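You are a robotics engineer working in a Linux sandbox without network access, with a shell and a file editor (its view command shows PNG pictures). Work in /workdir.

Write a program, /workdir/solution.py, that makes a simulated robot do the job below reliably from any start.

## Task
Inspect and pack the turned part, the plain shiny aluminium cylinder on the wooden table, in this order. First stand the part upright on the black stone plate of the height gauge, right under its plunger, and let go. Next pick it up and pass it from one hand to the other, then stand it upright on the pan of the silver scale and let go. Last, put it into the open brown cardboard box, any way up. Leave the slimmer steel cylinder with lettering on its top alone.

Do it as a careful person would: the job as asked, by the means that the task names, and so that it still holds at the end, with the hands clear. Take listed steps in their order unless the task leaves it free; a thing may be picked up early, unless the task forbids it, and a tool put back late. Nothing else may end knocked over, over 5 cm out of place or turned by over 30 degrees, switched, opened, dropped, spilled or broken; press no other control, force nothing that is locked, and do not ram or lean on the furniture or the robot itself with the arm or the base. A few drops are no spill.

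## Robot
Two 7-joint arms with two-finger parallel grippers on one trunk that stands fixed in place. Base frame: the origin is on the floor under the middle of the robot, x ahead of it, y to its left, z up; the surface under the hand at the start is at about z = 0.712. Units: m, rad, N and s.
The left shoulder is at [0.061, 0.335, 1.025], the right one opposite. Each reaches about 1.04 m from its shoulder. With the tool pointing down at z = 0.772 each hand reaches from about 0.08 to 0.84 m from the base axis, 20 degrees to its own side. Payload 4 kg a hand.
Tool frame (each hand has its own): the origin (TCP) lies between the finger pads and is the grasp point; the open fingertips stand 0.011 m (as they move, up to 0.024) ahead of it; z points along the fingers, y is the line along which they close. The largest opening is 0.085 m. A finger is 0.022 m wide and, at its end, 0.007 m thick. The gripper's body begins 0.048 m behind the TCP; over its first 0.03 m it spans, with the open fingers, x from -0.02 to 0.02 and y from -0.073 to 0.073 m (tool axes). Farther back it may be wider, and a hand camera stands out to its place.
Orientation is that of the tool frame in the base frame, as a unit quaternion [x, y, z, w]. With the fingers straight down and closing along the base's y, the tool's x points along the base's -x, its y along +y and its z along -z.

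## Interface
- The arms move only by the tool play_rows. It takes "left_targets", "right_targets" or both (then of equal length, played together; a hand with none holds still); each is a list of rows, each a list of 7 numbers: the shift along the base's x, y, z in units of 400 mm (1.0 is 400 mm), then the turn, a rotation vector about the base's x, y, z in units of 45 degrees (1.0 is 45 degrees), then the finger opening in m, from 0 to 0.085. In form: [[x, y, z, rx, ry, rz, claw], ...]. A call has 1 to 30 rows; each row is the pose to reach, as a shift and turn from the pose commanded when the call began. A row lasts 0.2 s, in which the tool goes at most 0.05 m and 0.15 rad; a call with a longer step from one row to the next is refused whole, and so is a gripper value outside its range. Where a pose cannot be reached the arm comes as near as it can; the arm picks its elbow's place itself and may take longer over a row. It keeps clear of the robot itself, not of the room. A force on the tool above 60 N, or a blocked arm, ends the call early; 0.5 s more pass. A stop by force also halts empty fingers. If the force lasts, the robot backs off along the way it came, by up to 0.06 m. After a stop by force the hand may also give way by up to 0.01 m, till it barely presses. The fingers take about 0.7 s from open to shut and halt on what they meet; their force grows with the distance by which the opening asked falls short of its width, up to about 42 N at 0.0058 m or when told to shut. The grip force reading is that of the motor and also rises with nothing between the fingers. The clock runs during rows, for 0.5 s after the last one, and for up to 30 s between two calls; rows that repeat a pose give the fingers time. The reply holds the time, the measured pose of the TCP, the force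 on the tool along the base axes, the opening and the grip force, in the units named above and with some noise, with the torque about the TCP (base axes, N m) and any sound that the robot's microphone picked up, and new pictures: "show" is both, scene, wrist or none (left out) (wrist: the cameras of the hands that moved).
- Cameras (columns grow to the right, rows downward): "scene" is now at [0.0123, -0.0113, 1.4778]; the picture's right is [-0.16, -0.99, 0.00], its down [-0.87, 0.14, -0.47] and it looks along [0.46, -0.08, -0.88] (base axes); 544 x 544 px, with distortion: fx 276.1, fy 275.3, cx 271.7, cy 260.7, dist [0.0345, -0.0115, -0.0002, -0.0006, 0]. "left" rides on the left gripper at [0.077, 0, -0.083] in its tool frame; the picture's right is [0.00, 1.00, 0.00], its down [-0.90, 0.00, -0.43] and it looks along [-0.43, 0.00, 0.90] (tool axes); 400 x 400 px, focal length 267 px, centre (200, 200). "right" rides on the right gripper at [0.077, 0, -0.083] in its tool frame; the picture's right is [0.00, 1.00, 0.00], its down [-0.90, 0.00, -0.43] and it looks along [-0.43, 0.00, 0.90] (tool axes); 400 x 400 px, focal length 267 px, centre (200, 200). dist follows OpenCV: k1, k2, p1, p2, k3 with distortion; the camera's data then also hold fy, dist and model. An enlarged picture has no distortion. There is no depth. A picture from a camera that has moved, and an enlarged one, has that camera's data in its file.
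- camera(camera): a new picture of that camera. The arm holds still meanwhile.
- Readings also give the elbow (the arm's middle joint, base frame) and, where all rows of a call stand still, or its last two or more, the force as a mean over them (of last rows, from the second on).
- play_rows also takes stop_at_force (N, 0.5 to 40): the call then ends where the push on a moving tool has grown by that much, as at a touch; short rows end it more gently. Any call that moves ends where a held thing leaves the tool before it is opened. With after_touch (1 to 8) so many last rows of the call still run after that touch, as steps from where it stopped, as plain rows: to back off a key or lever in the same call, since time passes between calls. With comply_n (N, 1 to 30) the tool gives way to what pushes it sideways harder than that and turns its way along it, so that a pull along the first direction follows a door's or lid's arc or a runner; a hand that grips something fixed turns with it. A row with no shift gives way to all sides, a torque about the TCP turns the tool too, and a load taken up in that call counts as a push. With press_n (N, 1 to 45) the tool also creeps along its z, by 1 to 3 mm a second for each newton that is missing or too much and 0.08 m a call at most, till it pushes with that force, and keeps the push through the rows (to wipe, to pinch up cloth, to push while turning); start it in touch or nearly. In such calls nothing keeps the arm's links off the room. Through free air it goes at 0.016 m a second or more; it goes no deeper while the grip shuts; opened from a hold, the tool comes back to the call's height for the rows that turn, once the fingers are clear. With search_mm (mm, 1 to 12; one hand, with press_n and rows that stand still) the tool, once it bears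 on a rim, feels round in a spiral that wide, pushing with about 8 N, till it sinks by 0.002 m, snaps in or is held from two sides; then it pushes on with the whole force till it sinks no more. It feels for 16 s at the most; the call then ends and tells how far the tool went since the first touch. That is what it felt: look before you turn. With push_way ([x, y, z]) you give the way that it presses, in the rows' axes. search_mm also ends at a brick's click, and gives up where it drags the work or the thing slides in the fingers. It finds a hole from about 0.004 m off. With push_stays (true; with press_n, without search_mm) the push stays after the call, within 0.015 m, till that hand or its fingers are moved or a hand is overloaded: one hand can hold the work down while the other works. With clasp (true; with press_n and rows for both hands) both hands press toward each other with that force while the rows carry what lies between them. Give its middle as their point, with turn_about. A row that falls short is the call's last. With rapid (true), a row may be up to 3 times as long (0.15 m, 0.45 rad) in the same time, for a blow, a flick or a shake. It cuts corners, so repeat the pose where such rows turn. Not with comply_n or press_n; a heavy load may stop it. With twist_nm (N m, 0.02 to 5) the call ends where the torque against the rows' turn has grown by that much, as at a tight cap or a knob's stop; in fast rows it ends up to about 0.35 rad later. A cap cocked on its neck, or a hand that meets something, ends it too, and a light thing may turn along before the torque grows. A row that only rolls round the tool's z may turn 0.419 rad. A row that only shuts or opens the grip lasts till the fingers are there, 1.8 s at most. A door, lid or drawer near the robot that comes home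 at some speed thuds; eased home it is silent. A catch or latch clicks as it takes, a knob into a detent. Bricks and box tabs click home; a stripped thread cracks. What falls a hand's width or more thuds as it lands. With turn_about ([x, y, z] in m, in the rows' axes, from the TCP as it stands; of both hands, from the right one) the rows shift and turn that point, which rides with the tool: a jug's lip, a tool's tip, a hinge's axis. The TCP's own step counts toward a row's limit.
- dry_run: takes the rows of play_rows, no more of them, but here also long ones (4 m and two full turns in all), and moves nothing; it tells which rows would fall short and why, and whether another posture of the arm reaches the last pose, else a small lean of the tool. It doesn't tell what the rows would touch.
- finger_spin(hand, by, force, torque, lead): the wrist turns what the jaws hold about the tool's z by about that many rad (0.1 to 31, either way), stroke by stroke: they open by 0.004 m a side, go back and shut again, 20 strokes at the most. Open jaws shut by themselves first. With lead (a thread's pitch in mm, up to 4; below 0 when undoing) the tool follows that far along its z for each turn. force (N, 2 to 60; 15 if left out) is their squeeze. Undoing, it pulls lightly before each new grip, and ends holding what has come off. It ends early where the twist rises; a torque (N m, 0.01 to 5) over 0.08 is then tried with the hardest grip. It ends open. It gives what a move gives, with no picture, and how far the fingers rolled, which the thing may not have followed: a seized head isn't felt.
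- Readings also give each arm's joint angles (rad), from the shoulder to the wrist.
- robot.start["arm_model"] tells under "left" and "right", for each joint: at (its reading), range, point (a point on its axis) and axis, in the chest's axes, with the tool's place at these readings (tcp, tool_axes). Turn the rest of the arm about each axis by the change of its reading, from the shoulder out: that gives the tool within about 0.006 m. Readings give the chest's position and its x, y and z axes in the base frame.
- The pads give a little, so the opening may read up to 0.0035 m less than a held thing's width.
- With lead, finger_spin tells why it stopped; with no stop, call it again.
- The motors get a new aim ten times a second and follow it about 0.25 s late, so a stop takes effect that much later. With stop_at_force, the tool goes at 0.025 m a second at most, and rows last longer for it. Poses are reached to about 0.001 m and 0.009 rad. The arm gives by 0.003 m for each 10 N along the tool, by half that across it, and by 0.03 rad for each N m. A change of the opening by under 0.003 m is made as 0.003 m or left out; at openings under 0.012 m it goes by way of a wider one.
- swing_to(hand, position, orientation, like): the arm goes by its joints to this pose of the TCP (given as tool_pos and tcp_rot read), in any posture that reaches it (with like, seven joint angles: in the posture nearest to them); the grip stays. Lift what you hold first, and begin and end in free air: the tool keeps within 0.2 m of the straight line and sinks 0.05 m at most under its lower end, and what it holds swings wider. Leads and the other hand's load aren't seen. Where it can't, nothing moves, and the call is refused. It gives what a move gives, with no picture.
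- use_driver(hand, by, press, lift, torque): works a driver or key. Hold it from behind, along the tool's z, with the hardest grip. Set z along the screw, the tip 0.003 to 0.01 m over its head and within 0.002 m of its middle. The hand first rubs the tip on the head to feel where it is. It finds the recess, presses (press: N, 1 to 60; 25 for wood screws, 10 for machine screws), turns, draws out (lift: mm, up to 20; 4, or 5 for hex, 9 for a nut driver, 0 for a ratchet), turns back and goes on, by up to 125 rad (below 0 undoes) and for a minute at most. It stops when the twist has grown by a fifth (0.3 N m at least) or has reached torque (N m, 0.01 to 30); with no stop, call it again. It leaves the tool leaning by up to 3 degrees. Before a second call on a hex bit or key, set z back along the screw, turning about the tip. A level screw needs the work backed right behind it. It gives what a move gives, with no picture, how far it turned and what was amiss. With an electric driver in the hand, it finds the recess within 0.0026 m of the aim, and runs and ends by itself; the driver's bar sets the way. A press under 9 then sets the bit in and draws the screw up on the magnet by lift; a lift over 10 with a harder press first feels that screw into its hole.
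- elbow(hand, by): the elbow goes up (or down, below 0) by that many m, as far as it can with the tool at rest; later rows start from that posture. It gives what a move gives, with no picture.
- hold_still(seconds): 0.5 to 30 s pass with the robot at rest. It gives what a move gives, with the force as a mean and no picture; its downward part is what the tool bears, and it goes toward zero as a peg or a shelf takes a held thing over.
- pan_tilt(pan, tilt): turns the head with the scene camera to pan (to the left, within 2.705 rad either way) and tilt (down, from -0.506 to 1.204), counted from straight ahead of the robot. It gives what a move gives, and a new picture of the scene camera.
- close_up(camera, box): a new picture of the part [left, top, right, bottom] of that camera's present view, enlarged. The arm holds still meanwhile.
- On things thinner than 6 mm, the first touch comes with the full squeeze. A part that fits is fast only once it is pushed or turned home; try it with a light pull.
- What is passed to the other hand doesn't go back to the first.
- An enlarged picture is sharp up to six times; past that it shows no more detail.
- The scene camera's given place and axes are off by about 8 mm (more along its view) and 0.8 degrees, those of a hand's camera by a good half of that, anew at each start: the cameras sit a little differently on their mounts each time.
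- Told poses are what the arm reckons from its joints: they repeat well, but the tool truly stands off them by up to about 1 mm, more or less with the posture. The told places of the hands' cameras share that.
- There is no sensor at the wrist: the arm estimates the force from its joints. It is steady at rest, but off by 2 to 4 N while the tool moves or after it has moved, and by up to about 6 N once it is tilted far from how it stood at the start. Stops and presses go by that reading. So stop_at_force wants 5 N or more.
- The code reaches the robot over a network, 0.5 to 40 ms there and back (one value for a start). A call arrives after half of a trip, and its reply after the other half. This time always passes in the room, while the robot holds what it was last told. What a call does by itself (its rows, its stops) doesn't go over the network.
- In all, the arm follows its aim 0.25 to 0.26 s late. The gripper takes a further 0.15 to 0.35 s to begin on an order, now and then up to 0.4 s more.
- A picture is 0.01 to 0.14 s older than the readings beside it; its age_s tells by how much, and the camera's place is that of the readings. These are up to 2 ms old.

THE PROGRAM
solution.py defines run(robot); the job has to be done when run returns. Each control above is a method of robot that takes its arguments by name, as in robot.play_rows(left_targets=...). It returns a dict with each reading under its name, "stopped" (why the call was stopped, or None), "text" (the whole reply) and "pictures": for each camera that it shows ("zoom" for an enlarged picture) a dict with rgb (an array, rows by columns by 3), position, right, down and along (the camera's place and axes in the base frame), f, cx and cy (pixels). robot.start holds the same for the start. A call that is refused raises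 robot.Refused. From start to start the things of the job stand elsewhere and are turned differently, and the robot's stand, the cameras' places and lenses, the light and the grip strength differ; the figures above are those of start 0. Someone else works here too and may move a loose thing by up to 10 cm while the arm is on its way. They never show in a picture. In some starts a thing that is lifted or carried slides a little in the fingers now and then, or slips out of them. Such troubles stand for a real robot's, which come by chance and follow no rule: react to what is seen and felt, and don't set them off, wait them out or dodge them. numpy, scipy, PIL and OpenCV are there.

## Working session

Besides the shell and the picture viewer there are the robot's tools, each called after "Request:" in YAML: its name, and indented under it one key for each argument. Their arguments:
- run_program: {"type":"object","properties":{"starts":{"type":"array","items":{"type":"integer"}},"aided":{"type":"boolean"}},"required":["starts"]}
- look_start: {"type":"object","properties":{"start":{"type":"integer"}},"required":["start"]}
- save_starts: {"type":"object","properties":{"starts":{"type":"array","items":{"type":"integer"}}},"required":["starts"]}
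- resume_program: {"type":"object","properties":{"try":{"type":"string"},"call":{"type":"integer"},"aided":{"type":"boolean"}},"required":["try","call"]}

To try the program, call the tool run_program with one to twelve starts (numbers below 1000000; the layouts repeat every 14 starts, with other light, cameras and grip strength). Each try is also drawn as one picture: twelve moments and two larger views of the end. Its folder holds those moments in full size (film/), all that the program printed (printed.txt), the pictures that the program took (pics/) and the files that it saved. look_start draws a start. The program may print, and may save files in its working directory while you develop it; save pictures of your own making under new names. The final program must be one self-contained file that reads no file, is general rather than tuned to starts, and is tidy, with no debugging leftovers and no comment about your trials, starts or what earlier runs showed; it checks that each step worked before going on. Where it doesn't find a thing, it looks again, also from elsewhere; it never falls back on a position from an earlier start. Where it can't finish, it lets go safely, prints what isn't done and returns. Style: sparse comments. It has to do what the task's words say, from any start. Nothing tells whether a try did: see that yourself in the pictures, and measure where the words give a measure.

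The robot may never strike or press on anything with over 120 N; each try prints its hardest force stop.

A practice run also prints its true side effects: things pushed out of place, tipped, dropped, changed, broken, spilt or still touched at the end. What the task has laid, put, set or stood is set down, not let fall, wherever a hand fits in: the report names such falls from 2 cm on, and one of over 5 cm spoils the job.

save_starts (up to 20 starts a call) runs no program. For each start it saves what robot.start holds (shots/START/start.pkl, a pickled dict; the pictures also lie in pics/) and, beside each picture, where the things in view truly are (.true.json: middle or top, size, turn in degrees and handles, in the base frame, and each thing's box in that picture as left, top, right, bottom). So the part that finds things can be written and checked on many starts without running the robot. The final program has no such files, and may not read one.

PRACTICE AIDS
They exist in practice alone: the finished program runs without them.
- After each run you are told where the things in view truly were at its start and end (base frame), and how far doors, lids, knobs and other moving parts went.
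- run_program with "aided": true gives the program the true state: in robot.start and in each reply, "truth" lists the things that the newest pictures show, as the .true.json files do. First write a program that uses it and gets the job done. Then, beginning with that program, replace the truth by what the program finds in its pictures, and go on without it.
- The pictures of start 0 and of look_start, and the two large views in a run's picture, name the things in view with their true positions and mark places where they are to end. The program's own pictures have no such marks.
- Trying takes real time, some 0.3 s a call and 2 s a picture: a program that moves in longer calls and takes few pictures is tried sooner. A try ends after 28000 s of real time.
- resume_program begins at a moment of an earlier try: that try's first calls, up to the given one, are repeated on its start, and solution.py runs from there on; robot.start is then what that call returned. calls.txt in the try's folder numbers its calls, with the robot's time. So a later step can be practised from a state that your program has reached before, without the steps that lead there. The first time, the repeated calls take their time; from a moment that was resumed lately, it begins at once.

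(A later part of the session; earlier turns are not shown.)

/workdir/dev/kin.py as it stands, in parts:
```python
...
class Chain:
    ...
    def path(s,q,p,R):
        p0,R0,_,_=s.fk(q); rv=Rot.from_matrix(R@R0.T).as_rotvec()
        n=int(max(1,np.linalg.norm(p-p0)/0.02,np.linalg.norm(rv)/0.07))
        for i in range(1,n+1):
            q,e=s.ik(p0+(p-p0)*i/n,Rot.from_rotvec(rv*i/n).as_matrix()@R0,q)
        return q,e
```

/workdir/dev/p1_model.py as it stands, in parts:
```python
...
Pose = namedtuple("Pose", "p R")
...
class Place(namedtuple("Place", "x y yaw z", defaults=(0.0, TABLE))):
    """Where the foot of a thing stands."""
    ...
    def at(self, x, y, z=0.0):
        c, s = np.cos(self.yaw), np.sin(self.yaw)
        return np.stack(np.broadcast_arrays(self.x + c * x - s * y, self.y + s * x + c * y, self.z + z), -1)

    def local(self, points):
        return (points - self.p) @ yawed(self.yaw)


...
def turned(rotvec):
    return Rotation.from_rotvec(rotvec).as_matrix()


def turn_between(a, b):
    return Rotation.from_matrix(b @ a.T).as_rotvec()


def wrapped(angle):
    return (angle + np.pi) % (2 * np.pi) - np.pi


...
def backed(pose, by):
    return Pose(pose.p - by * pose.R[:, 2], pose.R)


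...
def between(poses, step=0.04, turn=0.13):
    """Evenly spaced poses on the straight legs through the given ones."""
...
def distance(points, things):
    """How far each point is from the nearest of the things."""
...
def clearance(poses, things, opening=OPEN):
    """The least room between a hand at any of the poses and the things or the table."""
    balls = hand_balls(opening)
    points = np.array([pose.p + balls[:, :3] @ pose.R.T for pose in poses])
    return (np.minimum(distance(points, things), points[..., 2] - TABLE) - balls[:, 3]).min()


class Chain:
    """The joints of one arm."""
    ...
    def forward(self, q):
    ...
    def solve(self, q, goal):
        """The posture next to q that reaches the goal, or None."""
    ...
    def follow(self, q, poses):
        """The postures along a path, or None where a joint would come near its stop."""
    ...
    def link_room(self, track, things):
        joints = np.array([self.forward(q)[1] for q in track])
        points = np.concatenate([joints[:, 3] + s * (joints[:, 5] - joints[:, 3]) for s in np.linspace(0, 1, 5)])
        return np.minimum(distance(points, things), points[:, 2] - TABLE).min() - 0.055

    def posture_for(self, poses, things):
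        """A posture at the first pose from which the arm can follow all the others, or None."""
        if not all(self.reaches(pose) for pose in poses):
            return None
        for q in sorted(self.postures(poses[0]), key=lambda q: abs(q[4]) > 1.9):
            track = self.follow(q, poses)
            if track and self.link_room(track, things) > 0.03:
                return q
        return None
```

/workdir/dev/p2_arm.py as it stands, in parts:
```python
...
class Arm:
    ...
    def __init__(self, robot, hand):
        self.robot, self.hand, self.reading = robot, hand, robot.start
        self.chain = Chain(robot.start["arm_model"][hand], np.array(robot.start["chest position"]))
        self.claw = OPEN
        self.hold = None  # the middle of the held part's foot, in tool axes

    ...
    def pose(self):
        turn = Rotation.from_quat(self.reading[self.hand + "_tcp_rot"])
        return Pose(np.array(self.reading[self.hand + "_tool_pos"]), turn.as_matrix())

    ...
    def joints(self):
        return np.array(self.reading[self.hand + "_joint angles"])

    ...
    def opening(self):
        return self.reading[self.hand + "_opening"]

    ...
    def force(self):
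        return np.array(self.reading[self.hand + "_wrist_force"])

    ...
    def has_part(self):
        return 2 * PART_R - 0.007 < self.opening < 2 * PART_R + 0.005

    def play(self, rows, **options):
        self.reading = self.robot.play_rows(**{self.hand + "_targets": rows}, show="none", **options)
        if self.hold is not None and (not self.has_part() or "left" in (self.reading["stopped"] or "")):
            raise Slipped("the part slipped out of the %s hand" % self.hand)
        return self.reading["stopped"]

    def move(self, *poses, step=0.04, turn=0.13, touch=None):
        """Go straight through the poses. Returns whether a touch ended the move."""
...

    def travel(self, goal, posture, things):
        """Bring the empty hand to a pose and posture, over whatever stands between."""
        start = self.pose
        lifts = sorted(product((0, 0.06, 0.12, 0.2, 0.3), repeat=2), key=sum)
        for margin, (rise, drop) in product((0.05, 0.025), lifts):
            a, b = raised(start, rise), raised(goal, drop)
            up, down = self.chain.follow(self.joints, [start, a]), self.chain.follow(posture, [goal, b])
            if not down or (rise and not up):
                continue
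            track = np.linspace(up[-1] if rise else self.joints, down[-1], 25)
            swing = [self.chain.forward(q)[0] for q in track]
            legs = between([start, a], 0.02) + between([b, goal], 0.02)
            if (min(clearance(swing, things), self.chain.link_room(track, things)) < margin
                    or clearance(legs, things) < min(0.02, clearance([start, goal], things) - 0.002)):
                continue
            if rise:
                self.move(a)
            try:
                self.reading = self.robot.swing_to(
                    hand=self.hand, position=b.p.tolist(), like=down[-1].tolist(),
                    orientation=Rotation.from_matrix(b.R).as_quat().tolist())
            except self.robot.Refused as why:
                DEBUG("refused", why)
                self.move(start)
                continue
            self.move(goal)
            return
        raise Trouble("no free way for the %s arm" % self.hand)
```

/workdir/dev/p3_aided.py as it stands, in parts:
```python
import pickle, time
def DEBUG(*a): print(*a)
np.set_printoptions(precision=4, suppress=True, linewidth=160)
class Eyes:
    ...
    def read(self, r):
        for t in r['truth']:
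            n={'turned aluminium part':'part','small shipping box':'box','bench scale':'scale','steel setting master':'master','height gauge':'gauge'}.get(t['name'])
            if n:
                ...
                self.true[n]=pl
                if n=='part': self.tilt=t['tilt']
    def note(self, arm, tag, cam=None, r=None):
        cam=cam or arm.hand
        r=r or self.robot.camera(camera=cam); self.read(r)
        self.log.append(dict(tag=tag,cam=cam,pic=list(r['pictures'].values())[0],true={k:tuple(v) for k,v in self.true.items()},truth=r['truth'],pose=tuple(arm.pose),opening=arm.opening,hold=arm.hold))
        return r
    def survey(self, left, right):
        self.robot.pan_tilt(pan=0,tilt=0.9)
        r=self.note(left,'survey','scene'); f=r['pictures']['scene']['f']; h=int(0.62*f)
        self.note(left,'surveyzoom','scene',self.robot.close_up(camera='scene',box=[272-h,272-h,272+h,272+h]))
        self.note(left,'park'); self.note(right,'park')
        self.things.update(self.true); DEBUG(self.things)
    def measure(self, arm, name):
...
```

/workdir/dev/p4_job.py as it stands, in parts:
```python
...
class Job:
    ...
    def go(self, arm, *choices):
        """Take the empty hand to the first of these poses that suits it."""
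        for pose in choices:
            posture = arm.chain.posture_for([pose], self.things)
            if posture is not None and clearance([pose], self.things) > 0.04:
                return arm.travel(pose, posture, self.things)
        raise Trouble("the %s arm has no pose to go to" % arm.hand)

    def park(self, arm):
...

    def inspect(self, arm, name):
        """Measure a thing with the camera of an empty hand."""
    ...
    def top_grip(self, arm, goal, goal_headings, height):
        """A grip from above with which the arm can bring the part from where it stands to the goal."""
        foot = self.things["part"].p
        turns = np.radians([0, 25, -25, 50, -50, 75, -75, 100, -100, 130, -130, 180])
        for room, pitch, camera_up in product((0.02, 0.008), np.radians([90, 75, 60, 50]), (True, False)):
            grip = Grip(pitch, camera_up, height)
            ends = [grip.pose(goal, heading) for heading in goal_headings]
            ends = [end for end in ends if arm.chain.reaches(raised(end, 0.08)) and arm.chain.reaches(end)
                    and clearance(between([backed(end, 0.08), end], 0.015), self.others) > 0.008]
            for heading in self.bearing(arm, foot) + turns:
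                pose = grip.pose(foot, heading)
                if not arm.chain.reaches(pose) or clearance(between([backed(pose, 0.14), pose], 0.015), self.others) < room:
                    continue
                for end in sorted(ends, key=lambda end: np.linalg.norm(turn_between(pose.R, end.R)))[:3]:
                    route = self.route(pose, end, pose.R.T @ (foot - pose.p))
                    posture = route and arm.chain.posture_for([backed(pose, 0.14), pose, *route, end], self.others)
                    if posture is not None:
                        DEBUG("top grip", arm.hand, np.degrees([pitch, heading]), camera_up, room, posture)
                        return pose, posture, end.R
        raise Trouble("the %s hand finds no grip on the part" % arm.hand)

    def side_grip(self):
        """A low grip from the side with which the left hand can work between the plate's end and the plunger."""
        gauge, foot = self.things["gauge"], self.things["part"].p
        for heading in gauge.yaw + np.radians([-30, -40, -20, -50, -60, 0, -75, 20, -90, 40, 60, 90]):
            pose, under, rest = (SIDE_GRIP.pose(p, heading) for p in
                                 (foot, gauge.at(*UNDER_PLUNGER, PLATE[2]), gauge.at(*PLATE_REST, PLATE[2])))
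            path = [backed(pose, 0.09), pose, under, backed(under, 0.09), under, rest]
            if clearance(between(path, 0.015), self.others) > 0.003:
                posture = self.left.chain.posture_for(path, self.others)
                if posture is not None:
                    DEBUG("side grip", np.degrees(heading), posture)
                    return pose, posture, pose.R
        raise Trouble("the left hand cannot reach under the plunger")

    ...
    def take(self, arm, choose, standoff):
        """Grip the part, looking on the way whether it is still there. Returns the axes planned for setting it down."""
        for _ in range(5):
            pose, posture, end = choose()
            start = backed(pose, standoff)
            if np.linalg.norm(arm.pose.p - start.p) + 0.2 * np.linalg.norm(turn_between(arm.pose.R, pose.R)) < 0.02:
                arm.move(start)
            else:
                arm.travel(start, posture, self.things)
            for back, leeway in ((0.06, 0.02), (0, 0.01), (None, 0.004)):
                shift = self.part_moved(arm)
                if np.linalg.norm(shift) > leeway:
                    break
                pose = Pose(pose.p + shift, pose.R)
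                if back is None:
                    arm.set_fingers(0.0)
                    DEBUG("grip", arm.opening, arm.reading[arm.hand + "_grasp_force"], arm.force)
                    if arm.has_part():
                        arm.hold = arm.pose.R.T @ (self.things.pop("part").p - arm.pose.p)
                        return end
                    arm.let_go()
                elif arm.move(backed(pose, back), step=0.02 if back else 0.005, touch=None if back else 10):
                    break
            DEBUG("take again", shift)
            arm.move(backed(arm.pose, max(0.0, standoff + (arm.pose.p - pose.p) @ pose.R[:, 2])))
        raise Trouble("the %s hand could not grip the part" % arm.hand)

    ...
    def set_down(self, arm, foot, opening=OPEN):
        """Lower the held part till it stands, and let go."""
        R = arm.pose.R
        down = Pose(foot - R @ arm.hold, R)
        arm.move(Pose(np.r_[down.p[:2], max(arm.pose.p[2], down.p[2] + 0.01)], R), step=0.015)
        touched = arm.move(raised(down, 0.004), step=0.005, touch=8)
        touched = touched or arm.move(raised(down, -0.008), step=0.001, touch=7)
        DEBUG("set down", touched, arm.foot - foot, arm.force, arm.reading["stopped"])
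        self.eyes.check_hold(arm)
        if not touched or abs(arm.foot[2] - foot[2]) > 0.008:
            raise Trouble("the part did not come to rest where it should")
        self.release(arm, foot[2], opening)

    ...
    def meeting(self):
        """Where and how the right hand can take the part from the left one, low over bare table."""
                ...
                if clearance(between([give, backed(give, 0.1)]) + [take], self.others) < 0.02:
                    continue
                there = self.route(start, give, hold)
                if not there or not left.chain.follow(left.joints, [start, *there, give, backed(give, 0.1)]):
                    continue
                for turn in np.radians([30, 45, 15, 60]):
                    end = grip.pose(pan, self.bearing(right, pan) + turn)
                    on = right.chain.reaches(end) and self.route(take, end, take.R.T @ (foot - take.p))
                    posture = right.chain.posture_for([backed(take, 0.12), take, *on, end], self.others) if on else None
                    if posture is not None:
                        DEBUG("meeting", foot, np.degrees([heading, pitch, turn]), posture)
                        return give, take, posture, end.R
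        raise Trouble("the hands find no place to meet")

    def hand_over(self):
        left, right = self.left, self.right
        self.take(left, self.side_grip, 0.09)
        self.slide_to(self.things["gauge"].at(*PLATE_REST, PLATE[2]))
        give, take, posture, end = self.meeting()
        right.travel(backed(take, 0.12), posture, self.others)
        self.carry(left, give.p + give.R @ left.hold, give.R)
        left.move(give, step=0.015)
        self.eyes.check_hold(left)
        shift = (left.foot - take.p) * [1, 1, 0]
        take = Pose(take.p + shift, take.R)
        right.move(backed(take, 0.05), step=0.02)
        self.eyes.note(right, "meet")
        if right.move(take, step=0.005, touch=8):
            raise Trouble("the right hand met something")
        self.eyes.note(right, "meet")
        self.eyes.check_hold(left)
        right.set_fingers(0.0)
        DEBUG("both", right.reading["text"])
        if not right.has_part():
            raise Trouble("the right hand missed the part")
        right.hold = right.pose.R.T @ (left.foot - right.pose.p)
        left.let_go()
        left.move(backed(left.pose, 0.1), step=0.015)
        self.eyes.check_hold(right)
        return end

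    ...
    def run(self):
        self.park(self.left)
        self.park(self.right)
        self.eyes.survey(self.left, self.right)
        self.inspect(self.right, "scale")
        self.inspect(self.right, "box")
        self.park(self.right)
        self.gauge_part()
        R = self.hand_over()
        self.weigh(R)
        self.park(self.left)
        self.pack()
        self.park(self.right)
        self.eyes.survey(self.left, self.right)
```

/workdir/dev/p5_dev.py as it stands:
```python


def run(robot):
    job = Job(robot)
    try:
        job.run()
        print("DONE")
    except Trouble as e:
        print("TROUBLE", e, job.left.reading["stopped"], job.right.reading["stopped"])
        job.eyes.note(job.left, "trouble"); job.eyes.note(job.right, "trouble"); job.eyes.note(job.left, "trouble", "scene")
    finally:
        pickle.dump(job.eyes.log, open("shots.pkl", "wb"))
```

Request:
run_program:
  starts: [0]
  aided: true

```text
start 0: the program crashed; ended at 19 s after 9 calls; force stops 0; side effects: none; picture: runs/005_start0/film.png
truly, at the start (base frame, m): turned aluminium part middle [0.387, 0.115, 0.746], turned 160.0 degrees; measuring spot top [0.65, 0.32, 0.752], turned 180.0 degrees; bench scale pan top [0.635, -0.098, 0.73], turned 180.0 degrees; small shipping box middle [0.371, -0.329, 0.751], turned -114.0 degrees; bench scale middle [0.635, -0.08, 0.721], turned 180.0 degrees; bench scale tare button middle [0.58, 0.006, 0.731], slid to -0.0 (shut 0.0, open 0.002); steel setting master middle [0.295, 0.3, 0.746], turned 180.0 degrees; height gauge middle [0.615, 0.32, 0.832], turned 180.0 degrees
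truly, at the end (base frame, m): turned aluminium part middle [0.387, 0.115, 0.746], turned 160.0 degrees; measuring spot top [0.65, 0.32, 0.752], turned 180.0 degrees; bench scale pan top [0.635, -0.098, 0.73], turned 180.0 degrees; small shipping box middle [0.371, -0.329, 0.751], turned -114.0 degrees; zero button middle [0.637, 0.332, 0.89], slid to -0.0 (shut 0.0, open 0.004); gauge plunger middle [0.655, 0.32, 0.831], slid to -0.0 (shut 0.0, open 0.01); steel setting master middle [0.295, 0.3, 0.746], turned 180.0 degrees; height gauge middle [0.615, 0.32, 0.832], turned 180.0 degrees
truly, parts that move: bench scale tare button slides from 0 (shut) to 2 (open) mm: -0 at the start, -0 to -0 on the way, -0 at the end; zero button slides from 0 (shut) to 4 (open) mm: -0 at the start, -0 to -0 on the way, -0 at the end; gauge plunger slides from 0 (shut) to 10 (open) mm: -0 at the start, -0 to -0 on the way, -0 at the end
{'part': Place(x=0.387, y=0.115, yaw=np.float64(-0.34906585039886595), z=0.712), 'box': Place(x=0.371, y=-0.329, yaw=np.float64(1.1519173063162578), z=0.712), 'master': Place(x=0.295, y=0.3, yaw=np.float64(0.0), z=0.712), 'gauge': Place(x=0.615, y=0.32, yaw=np.float64(0.0), z=0.712)}
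Traceback (most recent call last):
  File "solution.py", line 682, in run
    job.run()
    ~~~~~~~^^
  File "solution.py", line 667, in run
    self.inspect(self.right, "scale")
    ~~~~~~~~~~~~^^^^^^^^^^^^^^^^^^^^^
  File "solution.py", line 413, in inspect
    middle = self.things[name].p + 0.04 * UP
             ~~~~~~~~~~~^^^^^^
KeyError: 'scale'
```

```bash
cd /workdir; python3 - <<'EOF'
s=open('dev/p3_aided.py').read()
s=s.replace("            if n:\n","""            if t['name']=='bench scale pan':
                y=wrapped(np.radians(t['yaw']-180)); self.true['scale']=Place(*Place(*t['top'][:2],y).at(0,0.018)[:2],y)
            if t['name']=='measuring spot':
                y=wrapped(np.radians(t['yaw']-180)); self.true['gauge']=Place(*Place(*t['top'][:2],y).at(-0.035,0)[:2],y)
            if n:
""")
s=s.replace("DEBUG(self.things)","DEBUG({k:np.array(v) for k,v in self.things.items()})")
open('dev/p3_aided.py','w').write(s)
EOF
cat > dev/mock.py <<'EOF'
"""Kinematic stand-in for the robot: planner tests only."""
import sys, json, pickle, time, importlib.util, numpy as np
spec=importlib.util.spec_from_file_location('S','/workdir/tmp/mocksol.py'); S=importlib.util.module_from_spec(spec); spec.loader.exec_module(S)
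from scipy.spatial.transform import Rotation
def layout(i):
    T={}
    for j in (i%14,i%14+14):
        try: ts=json.load(open(f'/workdir/shots/{j}/pics/000_scene.true.json'))['things']
        except FileNotFoundError: continue
        for t in ts:
            if t['name'].startswith('turned'): T['part']=S.Place(*t['centre'][:2])
            if t['name'].startswith('small'): T['box']=S.Place(*t['centre'][:2],np.radians(t['yaw']))
            if t['name'].startswith('steel'): T['master']=S.Place(*t['centre'][:2])
    m=T['master']; T['gauge']=S.Place(m.x+0.32,m.y+0.02); T['scale']=S.Place(m.x+0.34,m.y-0.38)
    if i>=14:
        g=np.random.default_rng(i)
        for n,r in (('part',0.1),('box',0.1)):
            for _ in range(200):
                p=T[n]; q=S.Place(p.x+g.uniform(-r,r),p.y+g.uniform(-r,r),g.uniform(-3.14,3.14))
                pts=q.at(np.array([0]),0,0.005) if n=='part' else q.at(*np.meshgrid(np.linspace(-.084,.084,9),np.linspace(-.047,.047,5)),0.005)
                oth={k:v for k,v in T.items() if k!=n}
                if S.distance(pts,oth).min()>(0.05 if n=='part' else 0.02) and q.x>m.x-0.06 and (n=='box' or np.hypot(q.x-T['box'].x,q.y-T['box'].y)>0.08): T[n]=q; break
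    return T
class Mock:
    class Refused(Exception): pass
    def __init__(s,i):
        s.start=pickle.load(open(f'/workdir/shots/{i%14}/start.pkl','rb')); s.T=layout(i); s.t=0
        s.ch={h:S.Chain(s.start['arm_model'][h],np.array(s.start['chest position'])) for h in ('left','right')}
        s.q={h:s.ch[h].at.copy() for h in s.ch}; s.open={h:0.085 for h in s.ch}; s.hold={}; s.room=9; s.calls=0; s.pics=0
    def pose(s,h): return s.ch[h].forward(s.q[h])[0]
    def reply(s,stop=None):
        r={'stopped':stop,'text':'','time':s.t}
        for h in s.ch:
            p=s.pose(h); r.update({h+'_tool_pos':p.p,h+'_tcp_rot':Rotation.from_matrix(p.R).as_quat(),h+'_joint angles':s.q[h],h+'_opening':s.open[h],h+'_wrist_force':[0,0,0],h+'_grasp_force':0})
        return r
    def check(s,h):
        oth={k:v for k,v in s.T.items() if k!='part'}
        s.room=min(s.room,S.clearance([s.pose(h)],oth,s.open[h]))
    def play_rows(s,left_targets=None,right_targets=None,show=None,stop_at_force=None):
        h='left' if left_targets else 'right'; rows=np.array(left_targets or right_targets); b=s.pose(h); s.calls+=1
        assert len(rows)<=30 and np.linalg.norm(np.diff(np.r_[[[0]*3],rows[:,:3]],axis=0),axis=1).max()*0.4<=0.05
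        for r in rows:
            q=s.ch[h].solve(s.q[h],S.Pose(b.p+r[:3]*0.4,S.turned(r[3:6]*np.pi/4)@b.R)); s.t+=0.2
            if q is None or np.any(q<s.ch[h].limits[:,0]) or np.any(q>s.ch[h].limits[:,1]): print('  mock: short',h,q); break
            s.q[h]=q; p=s.pose(h)
            if r[6]<0.06 and h not in s.hold:
                if np.linalg.norm(s.T['part'].p+[0,0,0.04]-p.p)<0.04: s.hold[h]=p.R.T@(s.T['part'].p-p.p); s.open[h]=0.064
                else: s.open[h]=0
            elif r[6]>0.06: s.hold.pop(h,None); s.open[h]=r[6]
            s.check(h)
            if h in s.hold:
                f=p.p+p.R@s.hold[h]; lvl=S.TABLE
                for n,z,(a,c) in (('gauge',0.04,(.15,.08)),('scale',0.018,(.085,.11)),('box',0.004,(.084,.047))):
                    l=s.T[n].local(f)
                    if abs(l[0])<a and abs(l[1])<c: lvl=S.TABLE+z
                s.T['part']=S.Place(f[0],f[1],0,max(f[2],lvl))
                if stop_at_force and f[2]<lvl-0.001: return s.reply('touch')
        s.t+=0.5
        return s.reply()
    def swing_to(s,hand,position,orientation,like):
        s.t+=7; s.calls+=1; s.q[hand]=s.ch[hand].solve(np.array(like),S.Pose(np.array(position),Rotation.from_quat(orientation).as_matrix())); return s.reply()
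    def hold_still(s,seconds): return s.reply()
    def pan_tilt(s,**k): return s.reply()
class Eyes:
    def __init__(s,robot): s.robot=robot; s.things={}; s.log=[]
    def note(s,*a): pass
    def survey(s,*a,**k): s.things.update(s.robot.T)
    def calibrate(s,*a,**k): pass
    def measure(s,arm,name,*a,**k): s.robot.pics+=1; s.things[name]=s.robot.T[name]; return s.things[name]
    def check_hold(s,arm,*a,**k): s.robot.pics+=1; arm.hold=arm.pose.R.T@(s.robot.T['part'].p-arm.pose.p)
S.Eyes=Eyes
verbose='-v' in sys.argv
S.DEBUG=(lambda *a: print('   ',*a)) if verbose else (lambda *a: None)
a,b=int(sys.argv[1]),int(sys.argv[2])
for i in range(a,b):
    m=Mock(i); t=time.time(); T0=dict(m.T)
    try: S.Job(m).run(); res='ok'
    except S.Trouble as e: res='TROUBLE '+str(e)+' '+str({k:np.round(v[:3],2).tolist() for k,v in T0.items()})
    end=m.T['box'].local(m.T['part'].p)
    if '-q' not in sys.argv or res!='ok' or np.abs(end).max()>0.01: print(i,res,'room %.4f'%m.room,'sim %.0f'%m.t,'calls',m.calls,'pics',m.pics,'cpu %.1f'%(time.time()-t),np.round(end,3),flush=True)
EOF
cat dev/p1_model.py dev/p2_arm.py dev/p3_aided.py dev/p4_job.py dev/p5_dev.py > solution.py; cp solution.py tmp/mocksol.py; export OMP_NUM_THREADS=1; timeout 550 python3 dev/mock.py 0 14
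```

```text
0 ok room 0.0099 sim 191 calls 76 pics 34 cpu 1.1 [ 0.    -0.     0.004]
1 ok room 0.0100 sim 186 calls 74 pics 34 cpu 1.1 [-0.    -0.     0.004]
2 ok room 0.0099 sim 194 calls 76 pics 34 cpu 1.2 [0.    0.    0.004]
3 ok room 0.0082 sim 194 calls 76 pics 34 cpu 1.2 [ 0.    -0.     0.004]
4 ok room 0.0099 sim 190 calls 75 pics 34 cpu 1.6 [-0.     0.     0.004]
5 ok room 0.0077 sim 182 calls 74 pics 34 cpu 0.8 [ 0.    -0.     0.004]
6 ok room 0.0099 sim 192 calls 76 pics 34 cpu 1.3 [-0.    -0.     0.004]
7 ok room 0.0099 sim 193 calls 76 pics 34 cpu 1.7 [0.    0.    0.004]
8 ok room 0.0076 sim 184 calls 74 pics 34 cpu 1.0 [ 0.    -0.     0.004]
9 ok room 0.0099 sim 193 calls 76 pics 34 cpu 4.9 [0.    0.    0.004]
10 ok room 0.0099 sim 192 calls 76 pics 34 cpu 4.7 [ 0.    -0.     0.004]
11 ok room 0.0100 sim 183 calls 75 pics 34 cpu 1.1 [0.    0.    0.004]
12 ok room 0.0099 sim 194 calls 76 pics 34 cpu 5.3 [ 0.    -0.     0.004]
13 ok room 0.0099 sim 193 calls 75 pics 34 cpu 1.3 [0.    0.    0.004]
```

Request:
run_program:
  starts: [0]
  aided: true

```text
start 0: the program ran to its end; ended at 63 s after 38 calls; force stops 0; side effects: part is still touched; picture: runs/006_start0/film.png
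truly, at the start (base frame, m): turned aluminium part middle [0.387, 0.115, 0.746], turned 160.0 degrees; measuring spot top [0.65, 0.32, 0.752], turned 180.0 degrees; bench scale pan top [0.635, -0.098, 0.73], turned 180.0 degrees; small shipping box middle [0.371, -0.329, 0.751], turned -114.0 degrees; bench scale middle [0.635, -0.08, 0.721], turned 180.0 degrees; bench scale tare button middle [0.58, 0.006, 0.731], slid to -0.0 (shut 0.0, open 0.002); steel setting master middle [0.295, 0.3, 0.746], turned 180.0 degrees; height gauge middle [0.615, 0.32, 0.832], turned 180.0 degrees
truly, at the end (base frame, m): turned aluminium part middle [0.535, 0.32, 0.786], turned 152.0 degrees; measuring spot top [0.65, 0.32, 0.752], turned 180.0 degrees; bench scale pan top [0.635, -0.098, 0.73], turned 180.0 degrees; small shipping box middle [0.371, -0.329, 0.751], turned -114.0 degrees; height gauge middle [0.615, 0.32, 0.832], turned 180.0 degrees; gauge plunger middle [0.655, 0.32, 0.831], slid to -0.0 (shut 0.0, open 0.01); zero button middle [0.637, 0.332, 0.89], slid to -0.0 (shut 0.0, open 0.004); steel setting master middle [0.295, 0.3, 0.746], turned 180.0 degrees; bench scale tare button middle [0.58, 0.006, 0.731], slid to -0.0 (shut 0.0, open 0.002); bench scale middle [0.635, -0.08, 0.721], turned 180.0 degrees
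truly, parts that move: bench scale tare button slides from 0 (shut) to 2 (open) mm: -0 at the start, -0 to -0 on the way, -0 at the end; zero button slides from 0 (shut) to 4 (open) mm: -0 at the start, -0 to -0 on the way, -0 at the end; gauge plunger slides from 0 (shut) to 10 (open) mm: -0 at the start, -0 to -0 on the way, -0 at the end
{'part': array([ 0.387 ,  0.115 , -0.3491,  0.712 ]), 'gauge': array([0.615, 0.32 , 0.   , 0.712]), 'scale': array([ 0.635, -0.08 ,  0.   ,  0.712]), 'box': array([ 0.371 , -0.329 ,  1.1519,  0.712 ]), 'master': array([0.295, 0.3  , 0.   , 0.712])}
top grip left [ 90.     -33.9754] True 0.02 [-0.0384  0.5495 -0.8878  1.8979  0.5237  0.9448 -0.5037]
grip 0.0648 41.7 [-1.2  0.9 -1.1]
hold left [ 0.0001 -0.0002 -0.0009] tilt 0 open 0.0648 F [ 0.1  2.5 -7.1] t 56.0
hold left [0.0002 0.0006 0.0007] tilt 0 open 0.0648 F [-0.2  1.3 -7.4] t 58.9
TROUBLE the part slipped out of the left hand stopped in row 9 (left hand): the force on the tool changed by as much as was asked; the commanded pose now lies on the row's line, as far along as the tool got None
```

```bash
cd /workdir; python3 - <<'EOF'
s=open('dev/p2_arm.py').read()
s=s.replace('''        if self.hold is not None and (not self.has_part() or "left" in (self.reading["stopped"] or "")):''','''        if self.reading["stopped"] and "as was asked" not in self.reading["stopped"]: DEBUG("STOPPED", self.reading["stopped"], self.opening)
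        if self.hold is not None and not self.has_part():''')
open('dev/p2_arm.py','w').write(s)
s=open('dev/p4_job.py').read()
s=s.replace(', arm.force, arm.reading["stopped"])',', arm.force)').replace('DEBUG("both", right.reading["text"])','DEBUG("both", right.opening, right.force, right.reading["left_wrist_force"])')
open('dev/p4_job.py','w').write(s)
EOF
cat dev/p1_model.py dev/p2_arm.py dev/p3_aided.py dev/p4_job.py dev/p5_dev.py > solution.py
```

```text
(no output)
```

Request:
run_program:
  starts: [0]
  aided: true

```text
start 0: the program ran to its end; ended at 201 s after 130 calls; force stops 0; side effects: none; picture: runs/007_start0/film.png
truly, at the start (base frame, m): turned aluminium part middle [0.387, 0.115, 0.746], turned 160.0 degrees; measuring spot top [0.65, 0.32, 0.752], turned 180.0 degrees; bench scale pan top [0.635, -0.098, 0.73], turned 180.0 degrees; small shipping box middle [0.371, -0.329, 0.751], turned -114.0 degrees; bench scale middle [0.635, -0.08, 0.721], turned 180.0 degrees; bench scale tare button middle [0.58, 0.006, 0.731], slid to -0.0 (shut 0.0, open 0.002); steel setting master middle [0.295, 0.3, 0.746], turned 180.0 degrees; height gauge middle [0.615, 0.32, 0.832], turned 180.0 degrees
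truly, at the end (base frame, m): turned aluminium part middle [0.372, -0.33, 0.75], turned 22.0 degrees; measuring spot top [0.65, 0.32, 0.752], turned 180.0 degrees; bench scale pan top [0.635, -0.098, 0.73], turned 180.0 degrees; small shipping box middle [0.371, -0.329, 0.751], turned -114.0 degrees; zero button middle [0.637, 0.332, 0.89], slid to -0.0 (shut 0.0, open 0.004); gauge plunger middle [0.655, 0.32, 0.831], slid to -0.0 (shut 0.0, open 0.01); steel setting master middle [0.295, 0.3, 0.746], turned 180.0 degrees; height gauge middle [0.615, 0.32, 0.832], turned 180.0 degrees
truly, parts that move: bench scale tare button slides from 0 (shut) to 2 (open) mm: -0 at the start, -0 to -0 on the way, -0 at the end; zero button slides from 0 (shut) to 4 (open) mm: -0 at the start, -0 to -0 on the way, -0 at the end; gauge plunger slides from 0 (shut) to 10 (open) mm: -0 at the start, -0 to 0.9 on the way, -0 at the end
ft [-0.0004 -0.0001  0.0003] tilt 0 open 0.0648 F [ 0.   2.  -7.4] t 55.7
hold left [ 0.0005  0.0001 -0.0005] tilt 0 open 0.0648 F [ 0.5  2.7 -6.3] t 58.7
set down True [-0.0002  0.0002 -0.0003] [-0.2  1.9 -4.6]
hold left [ 0.0002 -0.0002  0.0003] tilt 0 open 0.0648 F [-0.2  1.9 -4.6] t 63.1
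side grip -40.0 [-1.2444  1.1425 -0.4657  2.2942  1.5277 -0.7505  0.2666]
grip 0.0644 41.3 [-1.7  3.7  0.1]
hold left [ 0.    -0.001  0.   ] tilt 0 open 0.0644 F [-1.7  3.7  0.1] t 81.3
slid [0.     0.0008 0.0001] [1.4 1.8 0.6]
confirm [0.0005 0.001  0.    ]
side grip -29.999999999999996 [-0.946   1.1314 -0.4769  2.2165  1.0183 -0.8605  0.3764]
MOVED part [-0.054 -0.003  0.   ] tcp [0.577  0.3636 0.8107] t 99.2
take again [-0.054 -0.003  0.   ]
side grip -29.999999999999996 [-1.0442  1.1597 -0.4611  2.3551  1.0312 -0.909   0.5249]
grip 0.0644 41.6 [-2.5  2.2  1.9]
slid [0.0002 0.0002 0.0004] [ 0.2  2.  -2.9]
meeting [0.48  0.12  0.757] [-70.  62.  30.] [ 0.1651  0.8006 -0.6228  1.3189 -0.0478  0.996  -1.7986]
hold left [-0.0001  0.     -0.0001] tilt 0 open 0.0644 F [ 0.5  2.3 -6.1] t 123.2
hold left [-0.0005 -0.0003 -0.0001] tilt 0 open 0.0644 F [ 0.2  3.8 -4.8] t 125.7
hold left [ 0.0003 -0.0003  0.0003] tilt 0 open 0.0644 F [ 0.   2.3 -4.8] t 126.7
hold left [0. 0. 0.] tilt 0 open 0.0644 F [ 0.   2.3 -4.8] t 126.7
both 0.0648 [ 1.2  1.2 -1.1] [-0.3, 0.8, -4.1]
hold right [ 0.     0.    -0.002] tilt 0 open 0.0648 F [ 1.2  1.2 -1.1] t 132.6
hold right [-0.      0.0005  0.0021] tilt 0 open 0.0648 F [ 0.7 -2.2 -9.1] t 137.0
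hold right [ 0.0002 -0.0004 -0.0004] tilt 0 open 0.0648 F [ 0.8 -2.2 -5.7] t 140.0
set down True [-0.0001  0.0004  0.    ] [ 0.  -2.9 -3.4]
hold right [ 0.0001 -0.0004 -0.    ] tilt 0 open 0.0648 F [ 0.  -2.9 -3.4] t 145.5
confirm [0. 0. 0.]
top grip right [90.     22.4355] True 0.02 [ 0.1649  0.9103 -0.5542  0.954   0.4373  1.3767 -0.2263]
grip 0.0648 42.2 [ 2.2 -3.1  0.3]
hold right [ 0.0003 -0.0008 -0.0004] tilt 0 open 0.0648 F [-0.1 -3.6 -7.3] t 176.4
hold right [0.0008 0.001  0.0001] tilt 0 open 0.0648 F [ 0.8 -2.7 -6.4] t 180.1
set down True [ 0.0006 -0.0001 -0.0006] [ 0.  -2.6 -5.8]
hold right [-0.0006  0.0001  0.0006] tilt 0 open 0.0648 F [ 0.  -2.6 -5.8] t 187.3
confirm [ 0.001 -0.001  0.   ]
{'gauge': array([0.615, 0.32 , 0.   , 0.712]), 'scale': array([ 0.635, -0.08 ,  0.   ,  0.712]), 'box': array([ 0.371 , -0.329 ,  1.1519,  0.712 ]), 'master': array([0.295, 0.3  , 0.   , 0.712]), 'part': array([ 0.372 , -0.33  , -2.7576,  0.716 ])}
DONE
```

```bash
cd /workdir; cat runs/007_start0/printed.txt | cut -c1-170
```

```text
{'part': array([ 0.387 ,  0.115 , -0.3491,  0.712 ]), 'gauge': array([0.615, 0.32 , 0.   , 0.712]), 'scale': array([ 0.635, -0.08 ,  0.   ,  0.712]), 'box': array([ 0.371
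top grip left [ 90.     -33.9754] True 0.02 [-0.0384  0.5495 -0.8878  1.8979  0.5237  0.9448 -0.5037]
grip 0.0648 41.4 [0.6 1.9 0.1]
hold left [-0.0004 -0.0001  0.0003] tilt 0 open 0.0648 F [ 0.   2.  -7.4] t 55.7
hold left [ 0.0005  0.0001 -0.0005] tilt 0 open 0.0648 F [ 0.5  2.7 -6.3] t 58.7
set down True [-0.0002  0.0002 -0.0003] [-0.2  1.9 -4.6]
hold left [ 0.0002 -0.0002  0.0003] tilt 0 open 0.0648 F [-0.2  1.9 -4.6] t 63.1
side grip -40.0 [-1.2444  1.1425 -0.4657  2.2942  1.5277 -0.7505  0.2666]
grip 0.0644 41.3 [-1.7  3.7  0.1]
hold left [ 0.    -0.001  0.   ] tilt 0 open 0.0644 F [-1.7  3.7  0.1] t 81.3
slid [0.     0.0008 0.0001] [1.4 1.8 0.6]
confirm [0.0005 0.001  0.    ]
side grip -29.999999999999996 [-0.946   1.1314 -0.4769  2.2165  1.0183 -0.8605  0.3764]
MOVED part [-0.054 -0.003  0.   ] tcp [0.577  0.3636 0.8107] t 99.2
take again [-0.054 -0.003  0.   ]
side grip -29.999999999999996 [-1.0442  1.1597 -0.4611  2.3551  1.0312 -0.909   0.5249]
grip 0.0644 41.6 [-2.5  2.2  1.9]
slid [0.0002 0.0002 0.0004] [ 0.2  2.  -2.9]
meeting [0.48  0.12  0.757] [-70.  62.  30.] [ 0.1651  0.8006 -0.6228  1.3189 -0.0478  0.996  -1.7986]
hold left [-0.0001  0.     -0.0001] tilt 0 open 0.0644 F [ 0.5  2.3 -6.1] t 123.2
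hold left [-0.0005 -0.0003 -0.0001] tilt 0 open 0.0644 F [ 0.2  3.8 -4.8] t 125.7
hold left [ 0.0003 -0.0003  0.0003] tilt 0 open 0.0644 F [ 0.   2.3 -4.8] t 126.7
hold left [0. 0. 0.] tilt 0 open 0.0644 F [ 0.   2.3 -4.8] t 126.7
both 0.0648 [ 1.2  1.2 -1.1] [-0.3, 0.8, -4.1]
hold right [ 0.     0.    -0.002] tilt 0 open 0.0648 F [ 1.2  1.2 -1.1] t 132.6
hold right [-0.      0.0005  0.0021] tilt 0 open 0.0648 F [ 0.7 -2.2 -9.1] t 137.0
hold right [ 0.0002 -0.0004 -0.0004] tilt 0 open 0.0648 F [ 0.8 -2.2 -5.7] t 140.0
set down True [-0.0001  0.0004  0.    ] [ 0.  -2.9 -3.4]
hold right [ 0.0001 -0.0004 -0.    ] tilt 0 open 0.0648 F [ 0.  -2.9 -3.4] t 145.5
confirm [0. 0. 0.]
top grip right [90.     22.4355] True 0.02 [ 0.1649  0.9103 -0.5542  0.954   0.4373  1.3767 -0.2263]
grip 0.0648 42.2 [ 2.2 -3.1  0.3]
hold right [ 0.0003 -0.0008 -0.0004] tilt 0 open 0.0648 F [-0.1 -3.6 -7.3] t 176.4
hold right [0.0008 0.001  0.0001] tilt 0 open 0.0648 F [ 0.8 -2.7 -6.4] t 180.1
set down True [ 0.0006 -0.0001 -0.0006] [ 0.  -2.6 -5.8]
hold right [-0.0006  0.0001  0.0006] tilt 0 open 0.0648 F [ 0.  -2.6 -5.8] t 187.3
confirm [ 0.001 -0.001  0.   ]
{'gauge': array([0.615, 0.32 , 0.   , 0.712]), 'scale': array([ 0.635, -0.08 ,  0.   ,  0.712]), 'box': array([ 0.371 , -0.329 ,  1.1519,  0.712 ]), 'master': array([0.29
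DONE
```

```bash
cd /workdir; sed -n 52,66p runs/007_start0/calls.txt | tr '\n' ';'; cat > dev/sheet.py <<'EOF'
import sys,pickle,cv2,numpy as np
log=pickle.load(open(sys.argv[1]+'/shots.pkl','rb')); size=int(sys.argv[2]); cols=int(sys.argv[3])
idx=list(map(int,sys.argv[4:])) or range(len(log))
ims=[]
for i in idx:
    e=log[i]; im=cv2.resize(e['pic']['rgb'][...,::-1].copy(),(size,size),interpolation=cv2.INTER_AREA)
    cv2.putText(im,f"{i} {e['tag']} {e['cam']}",(3,12),0,0.42,(0,0,255),1); ims.append(im)
while len(ims)%cols: ims.append(np.zeros_like(ims[0]))
cv2.imwrite('tmp/a.png',np.vstack([np.hstack(ims[i:i+cols]) for i in range(0,len(ims),cols)]))
EOF
python3 dev/sheet.py runs/007_start0 200 8
```

```text
52 93.6 s hold_still;53 93.6 s camera;54 95.5 s play_rows;55 97.5 s swing_to;56 99.2 s play_rows;57 99.3 s camera;58 100.0 s play_rows;59 101.8 s play_rows;60 104.7 s swing_to;61 105.6 s play_rows;62 105.6 s camera;63 106.5 s play_rows;64 106.5 s camera;65 109.5 s play_rows;66 109.5 s camera;
```

View /workdir/tmp/a.png

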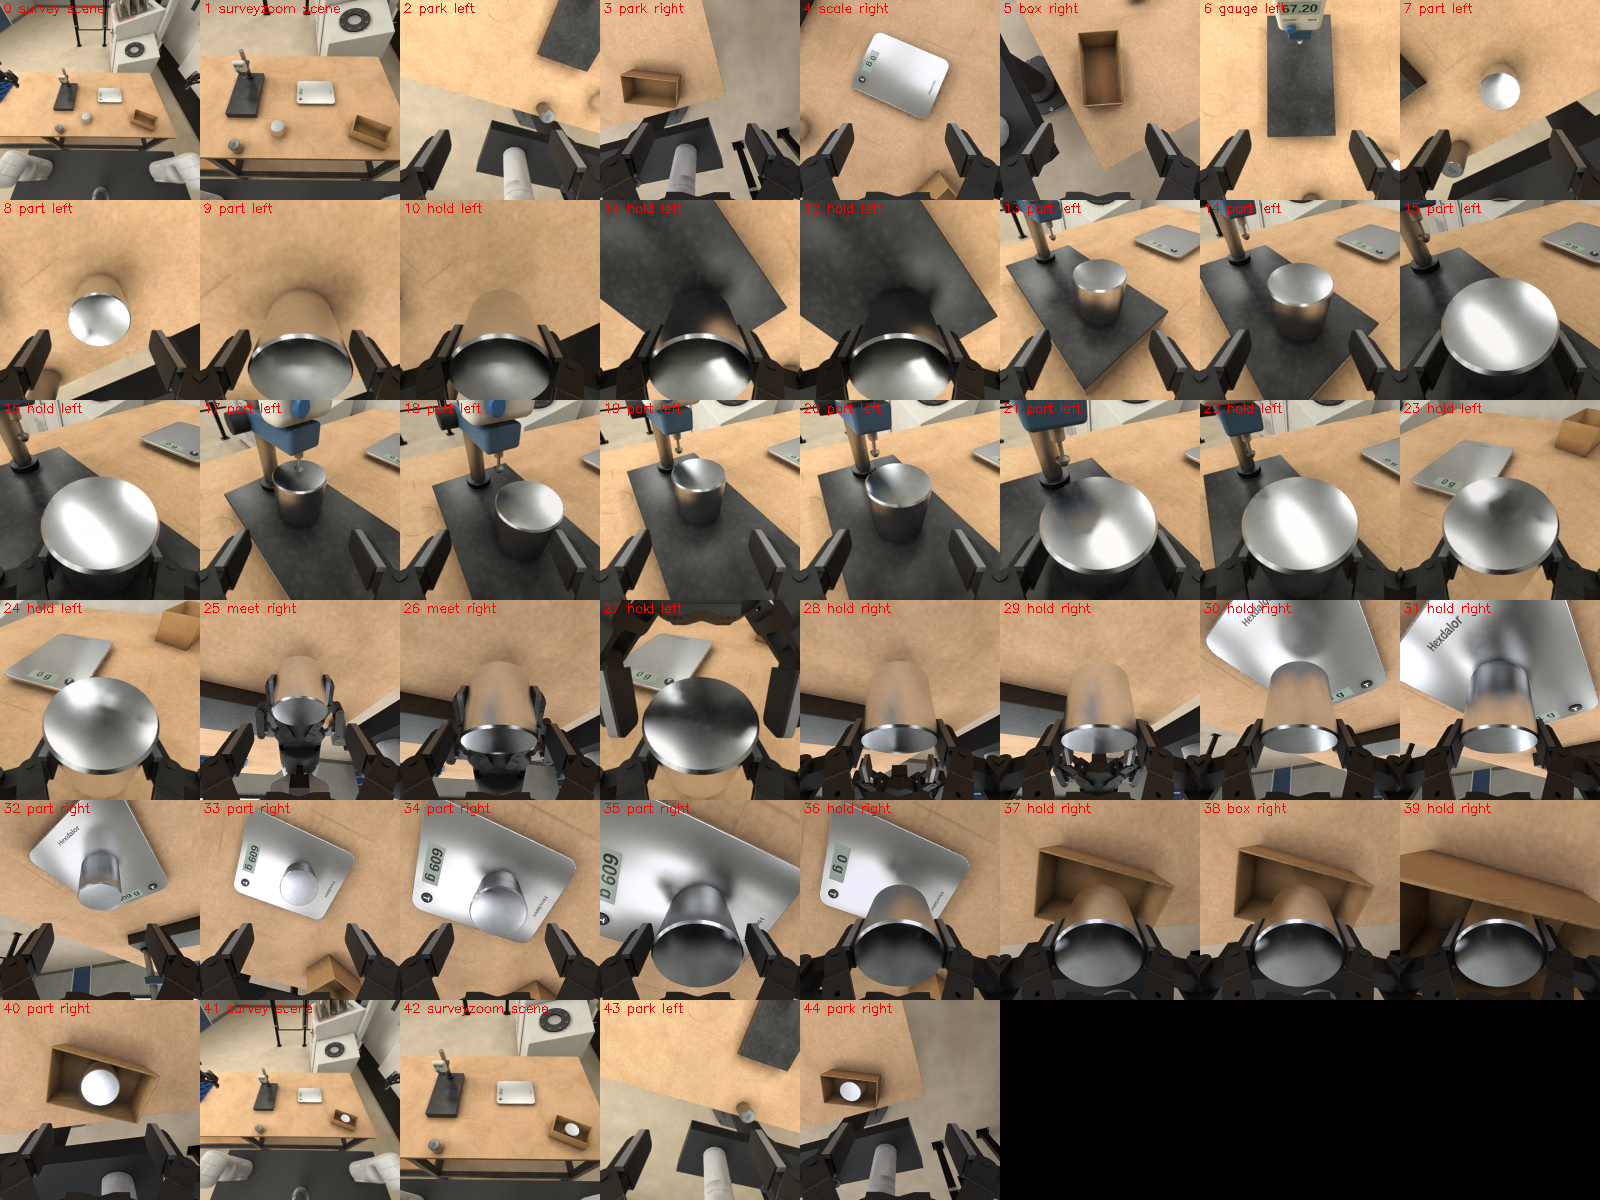

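```bash
cd /workdir; python3 - <<'EOF'
s=open('dev/p2_arm.py').read()
s=s.replace('''    def travel(self, goal, posture, things):
        """Bring the empty hand to a pose and posture, over whatever stands between."""
        start = self.pose
''','''    def travel(self, path, posture, things):
        """Bring the empty hand to the start of a path, over whatever stands between."""
        start, goal = self.pose, path[0]
        tightest = min(0.02, clearance([start, goal], things) - 0.002)
        if (np.linalg.norm(goal.p - start.p) < 0.2 and np.linalg.norm(turn_between(start.R, goal.R)) < 0.7
                and clearance(between([start, goal], 0.01), things) > tightest
                and self.chain.can_follow(self.joints, [start, *path], things)):
            self.move(goal, step=0.03)
            return
''')
s=s.replace("clearance(legs, things) < min(0.02, clearance([start, goal], things) - 0.002)):","clearance(legs, things) < tightest):")
open('dev/p2_arm.py','w').write(s)
s=open('dev/p1_model.py').read()
s=s.replace('''    def posture_for(''','''    def can_follow(self, q, poses, things):
        track = self.follow(q, poses)
        return bool(track) and self.link_room(track, things) > 0.03

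    def posture_for(''')
s=s.replace('''            track = self.follow(q, poses)
            if track and self.link_room(track, things) > 0.03:
                return q''','''            if self.can_follow(q, poses, things):
                return q''')
open('dev/p1_model.py','w').write(s)
s=open('dev/p4_job.py').read()
s=s.replace("arm.travel(pose, posture, self.things)","arm.travel([pose], posture, self.things)")
s=s.replace('''                    posture = route and arm.chain.posture_for([backed(pose, 0.14), pose, *route, end], self.others)
''','''                    path = [backed(pose, 0.14), pose, *(route or []), end]
                    posture = route and arm.chain.posture_for(path, self.others)
''').replace("return pose, posture, end.R","return path, posture").replace("return pose, posture, pose.R","return path, posture")
s=s.replace('''            pose, posture, end = choose()
            start = backed(pose, standoff)
            if np.linalg.norm(arm.pose.p - start.p) + 0.2 * np.linalg.norm(turn_between(arm.pose.R, pose.R)) < 0.02:
                arm.move(start)
            else:
                arm.travel(start, posture, self.things)
''','''            path, posture = choose()
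            arm.travel(path, posture, self.things)
            pose, end = path[1], path[-1].R
''')
s=s.replace('''posture = right.chain.posture_for([backed(take, 0.12), take, *on, end], self.others) if on else None''','''path = [backed(take, 0.12), take, *(on or []), end]
                    posture = right.chain.posture_for(path, self.others) if on else None''')
s=s.replace("return give, take, posture, end.R","return give, path, posture")
s=s.replace('''        give, take, posture, end = self.meeting()
        right.travel(backed(take, 0.12), posture, self.others)''','''        give, path, posture = self.meeting()
        take, end = path[1], path[-1].R
        right.travel(path, posture, self.others)''')
s=s.replace('''        self.park(self.right)
        self.eyes.survey(self.left, self.right)
        self.inspect(self.right, "scale")''','''        self.park(self.right)
        self.eyes.survey(self.left, self.right)
        self.inspect(self.right, "scale")''')
open('dev/p4_job.py','w').write(s)
s=open('dev/p3_aided.py').read()
s=s.replace("def DEBUG(*a): print(*a)","def DEBUG(*a):\n    with open('log.txt','a') as f: print(*a,file=f)")
s=s.replace("        self.log.append(","        if self.log and self.log[-1]['true']:\n            for k,v in self.true.items():\n                o=self.log[-1]['true'].get(k)\n                if k!='part' and o and np.hypot(o[0]-v[0],o[1]-v[1])>0.004: DEBUG('MOVED-OTHER',k,np.array(v)-o,tag,arm.reading['time'])\n        self.log.append(")
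open('dev/p3_aided.py','w').write(s)
EOF
cat dev/p1_model.py dev/p2_arm.py dev/p3_aided.py dev/p4_job.py dev/p5_dev.py > solution.py; cp solution.py tmp/mocksol.py; export OMP_NUM_THREADS=1; timeout 550 python3 dev/mock.py 0 14 -q
```

```text
(no output)
```

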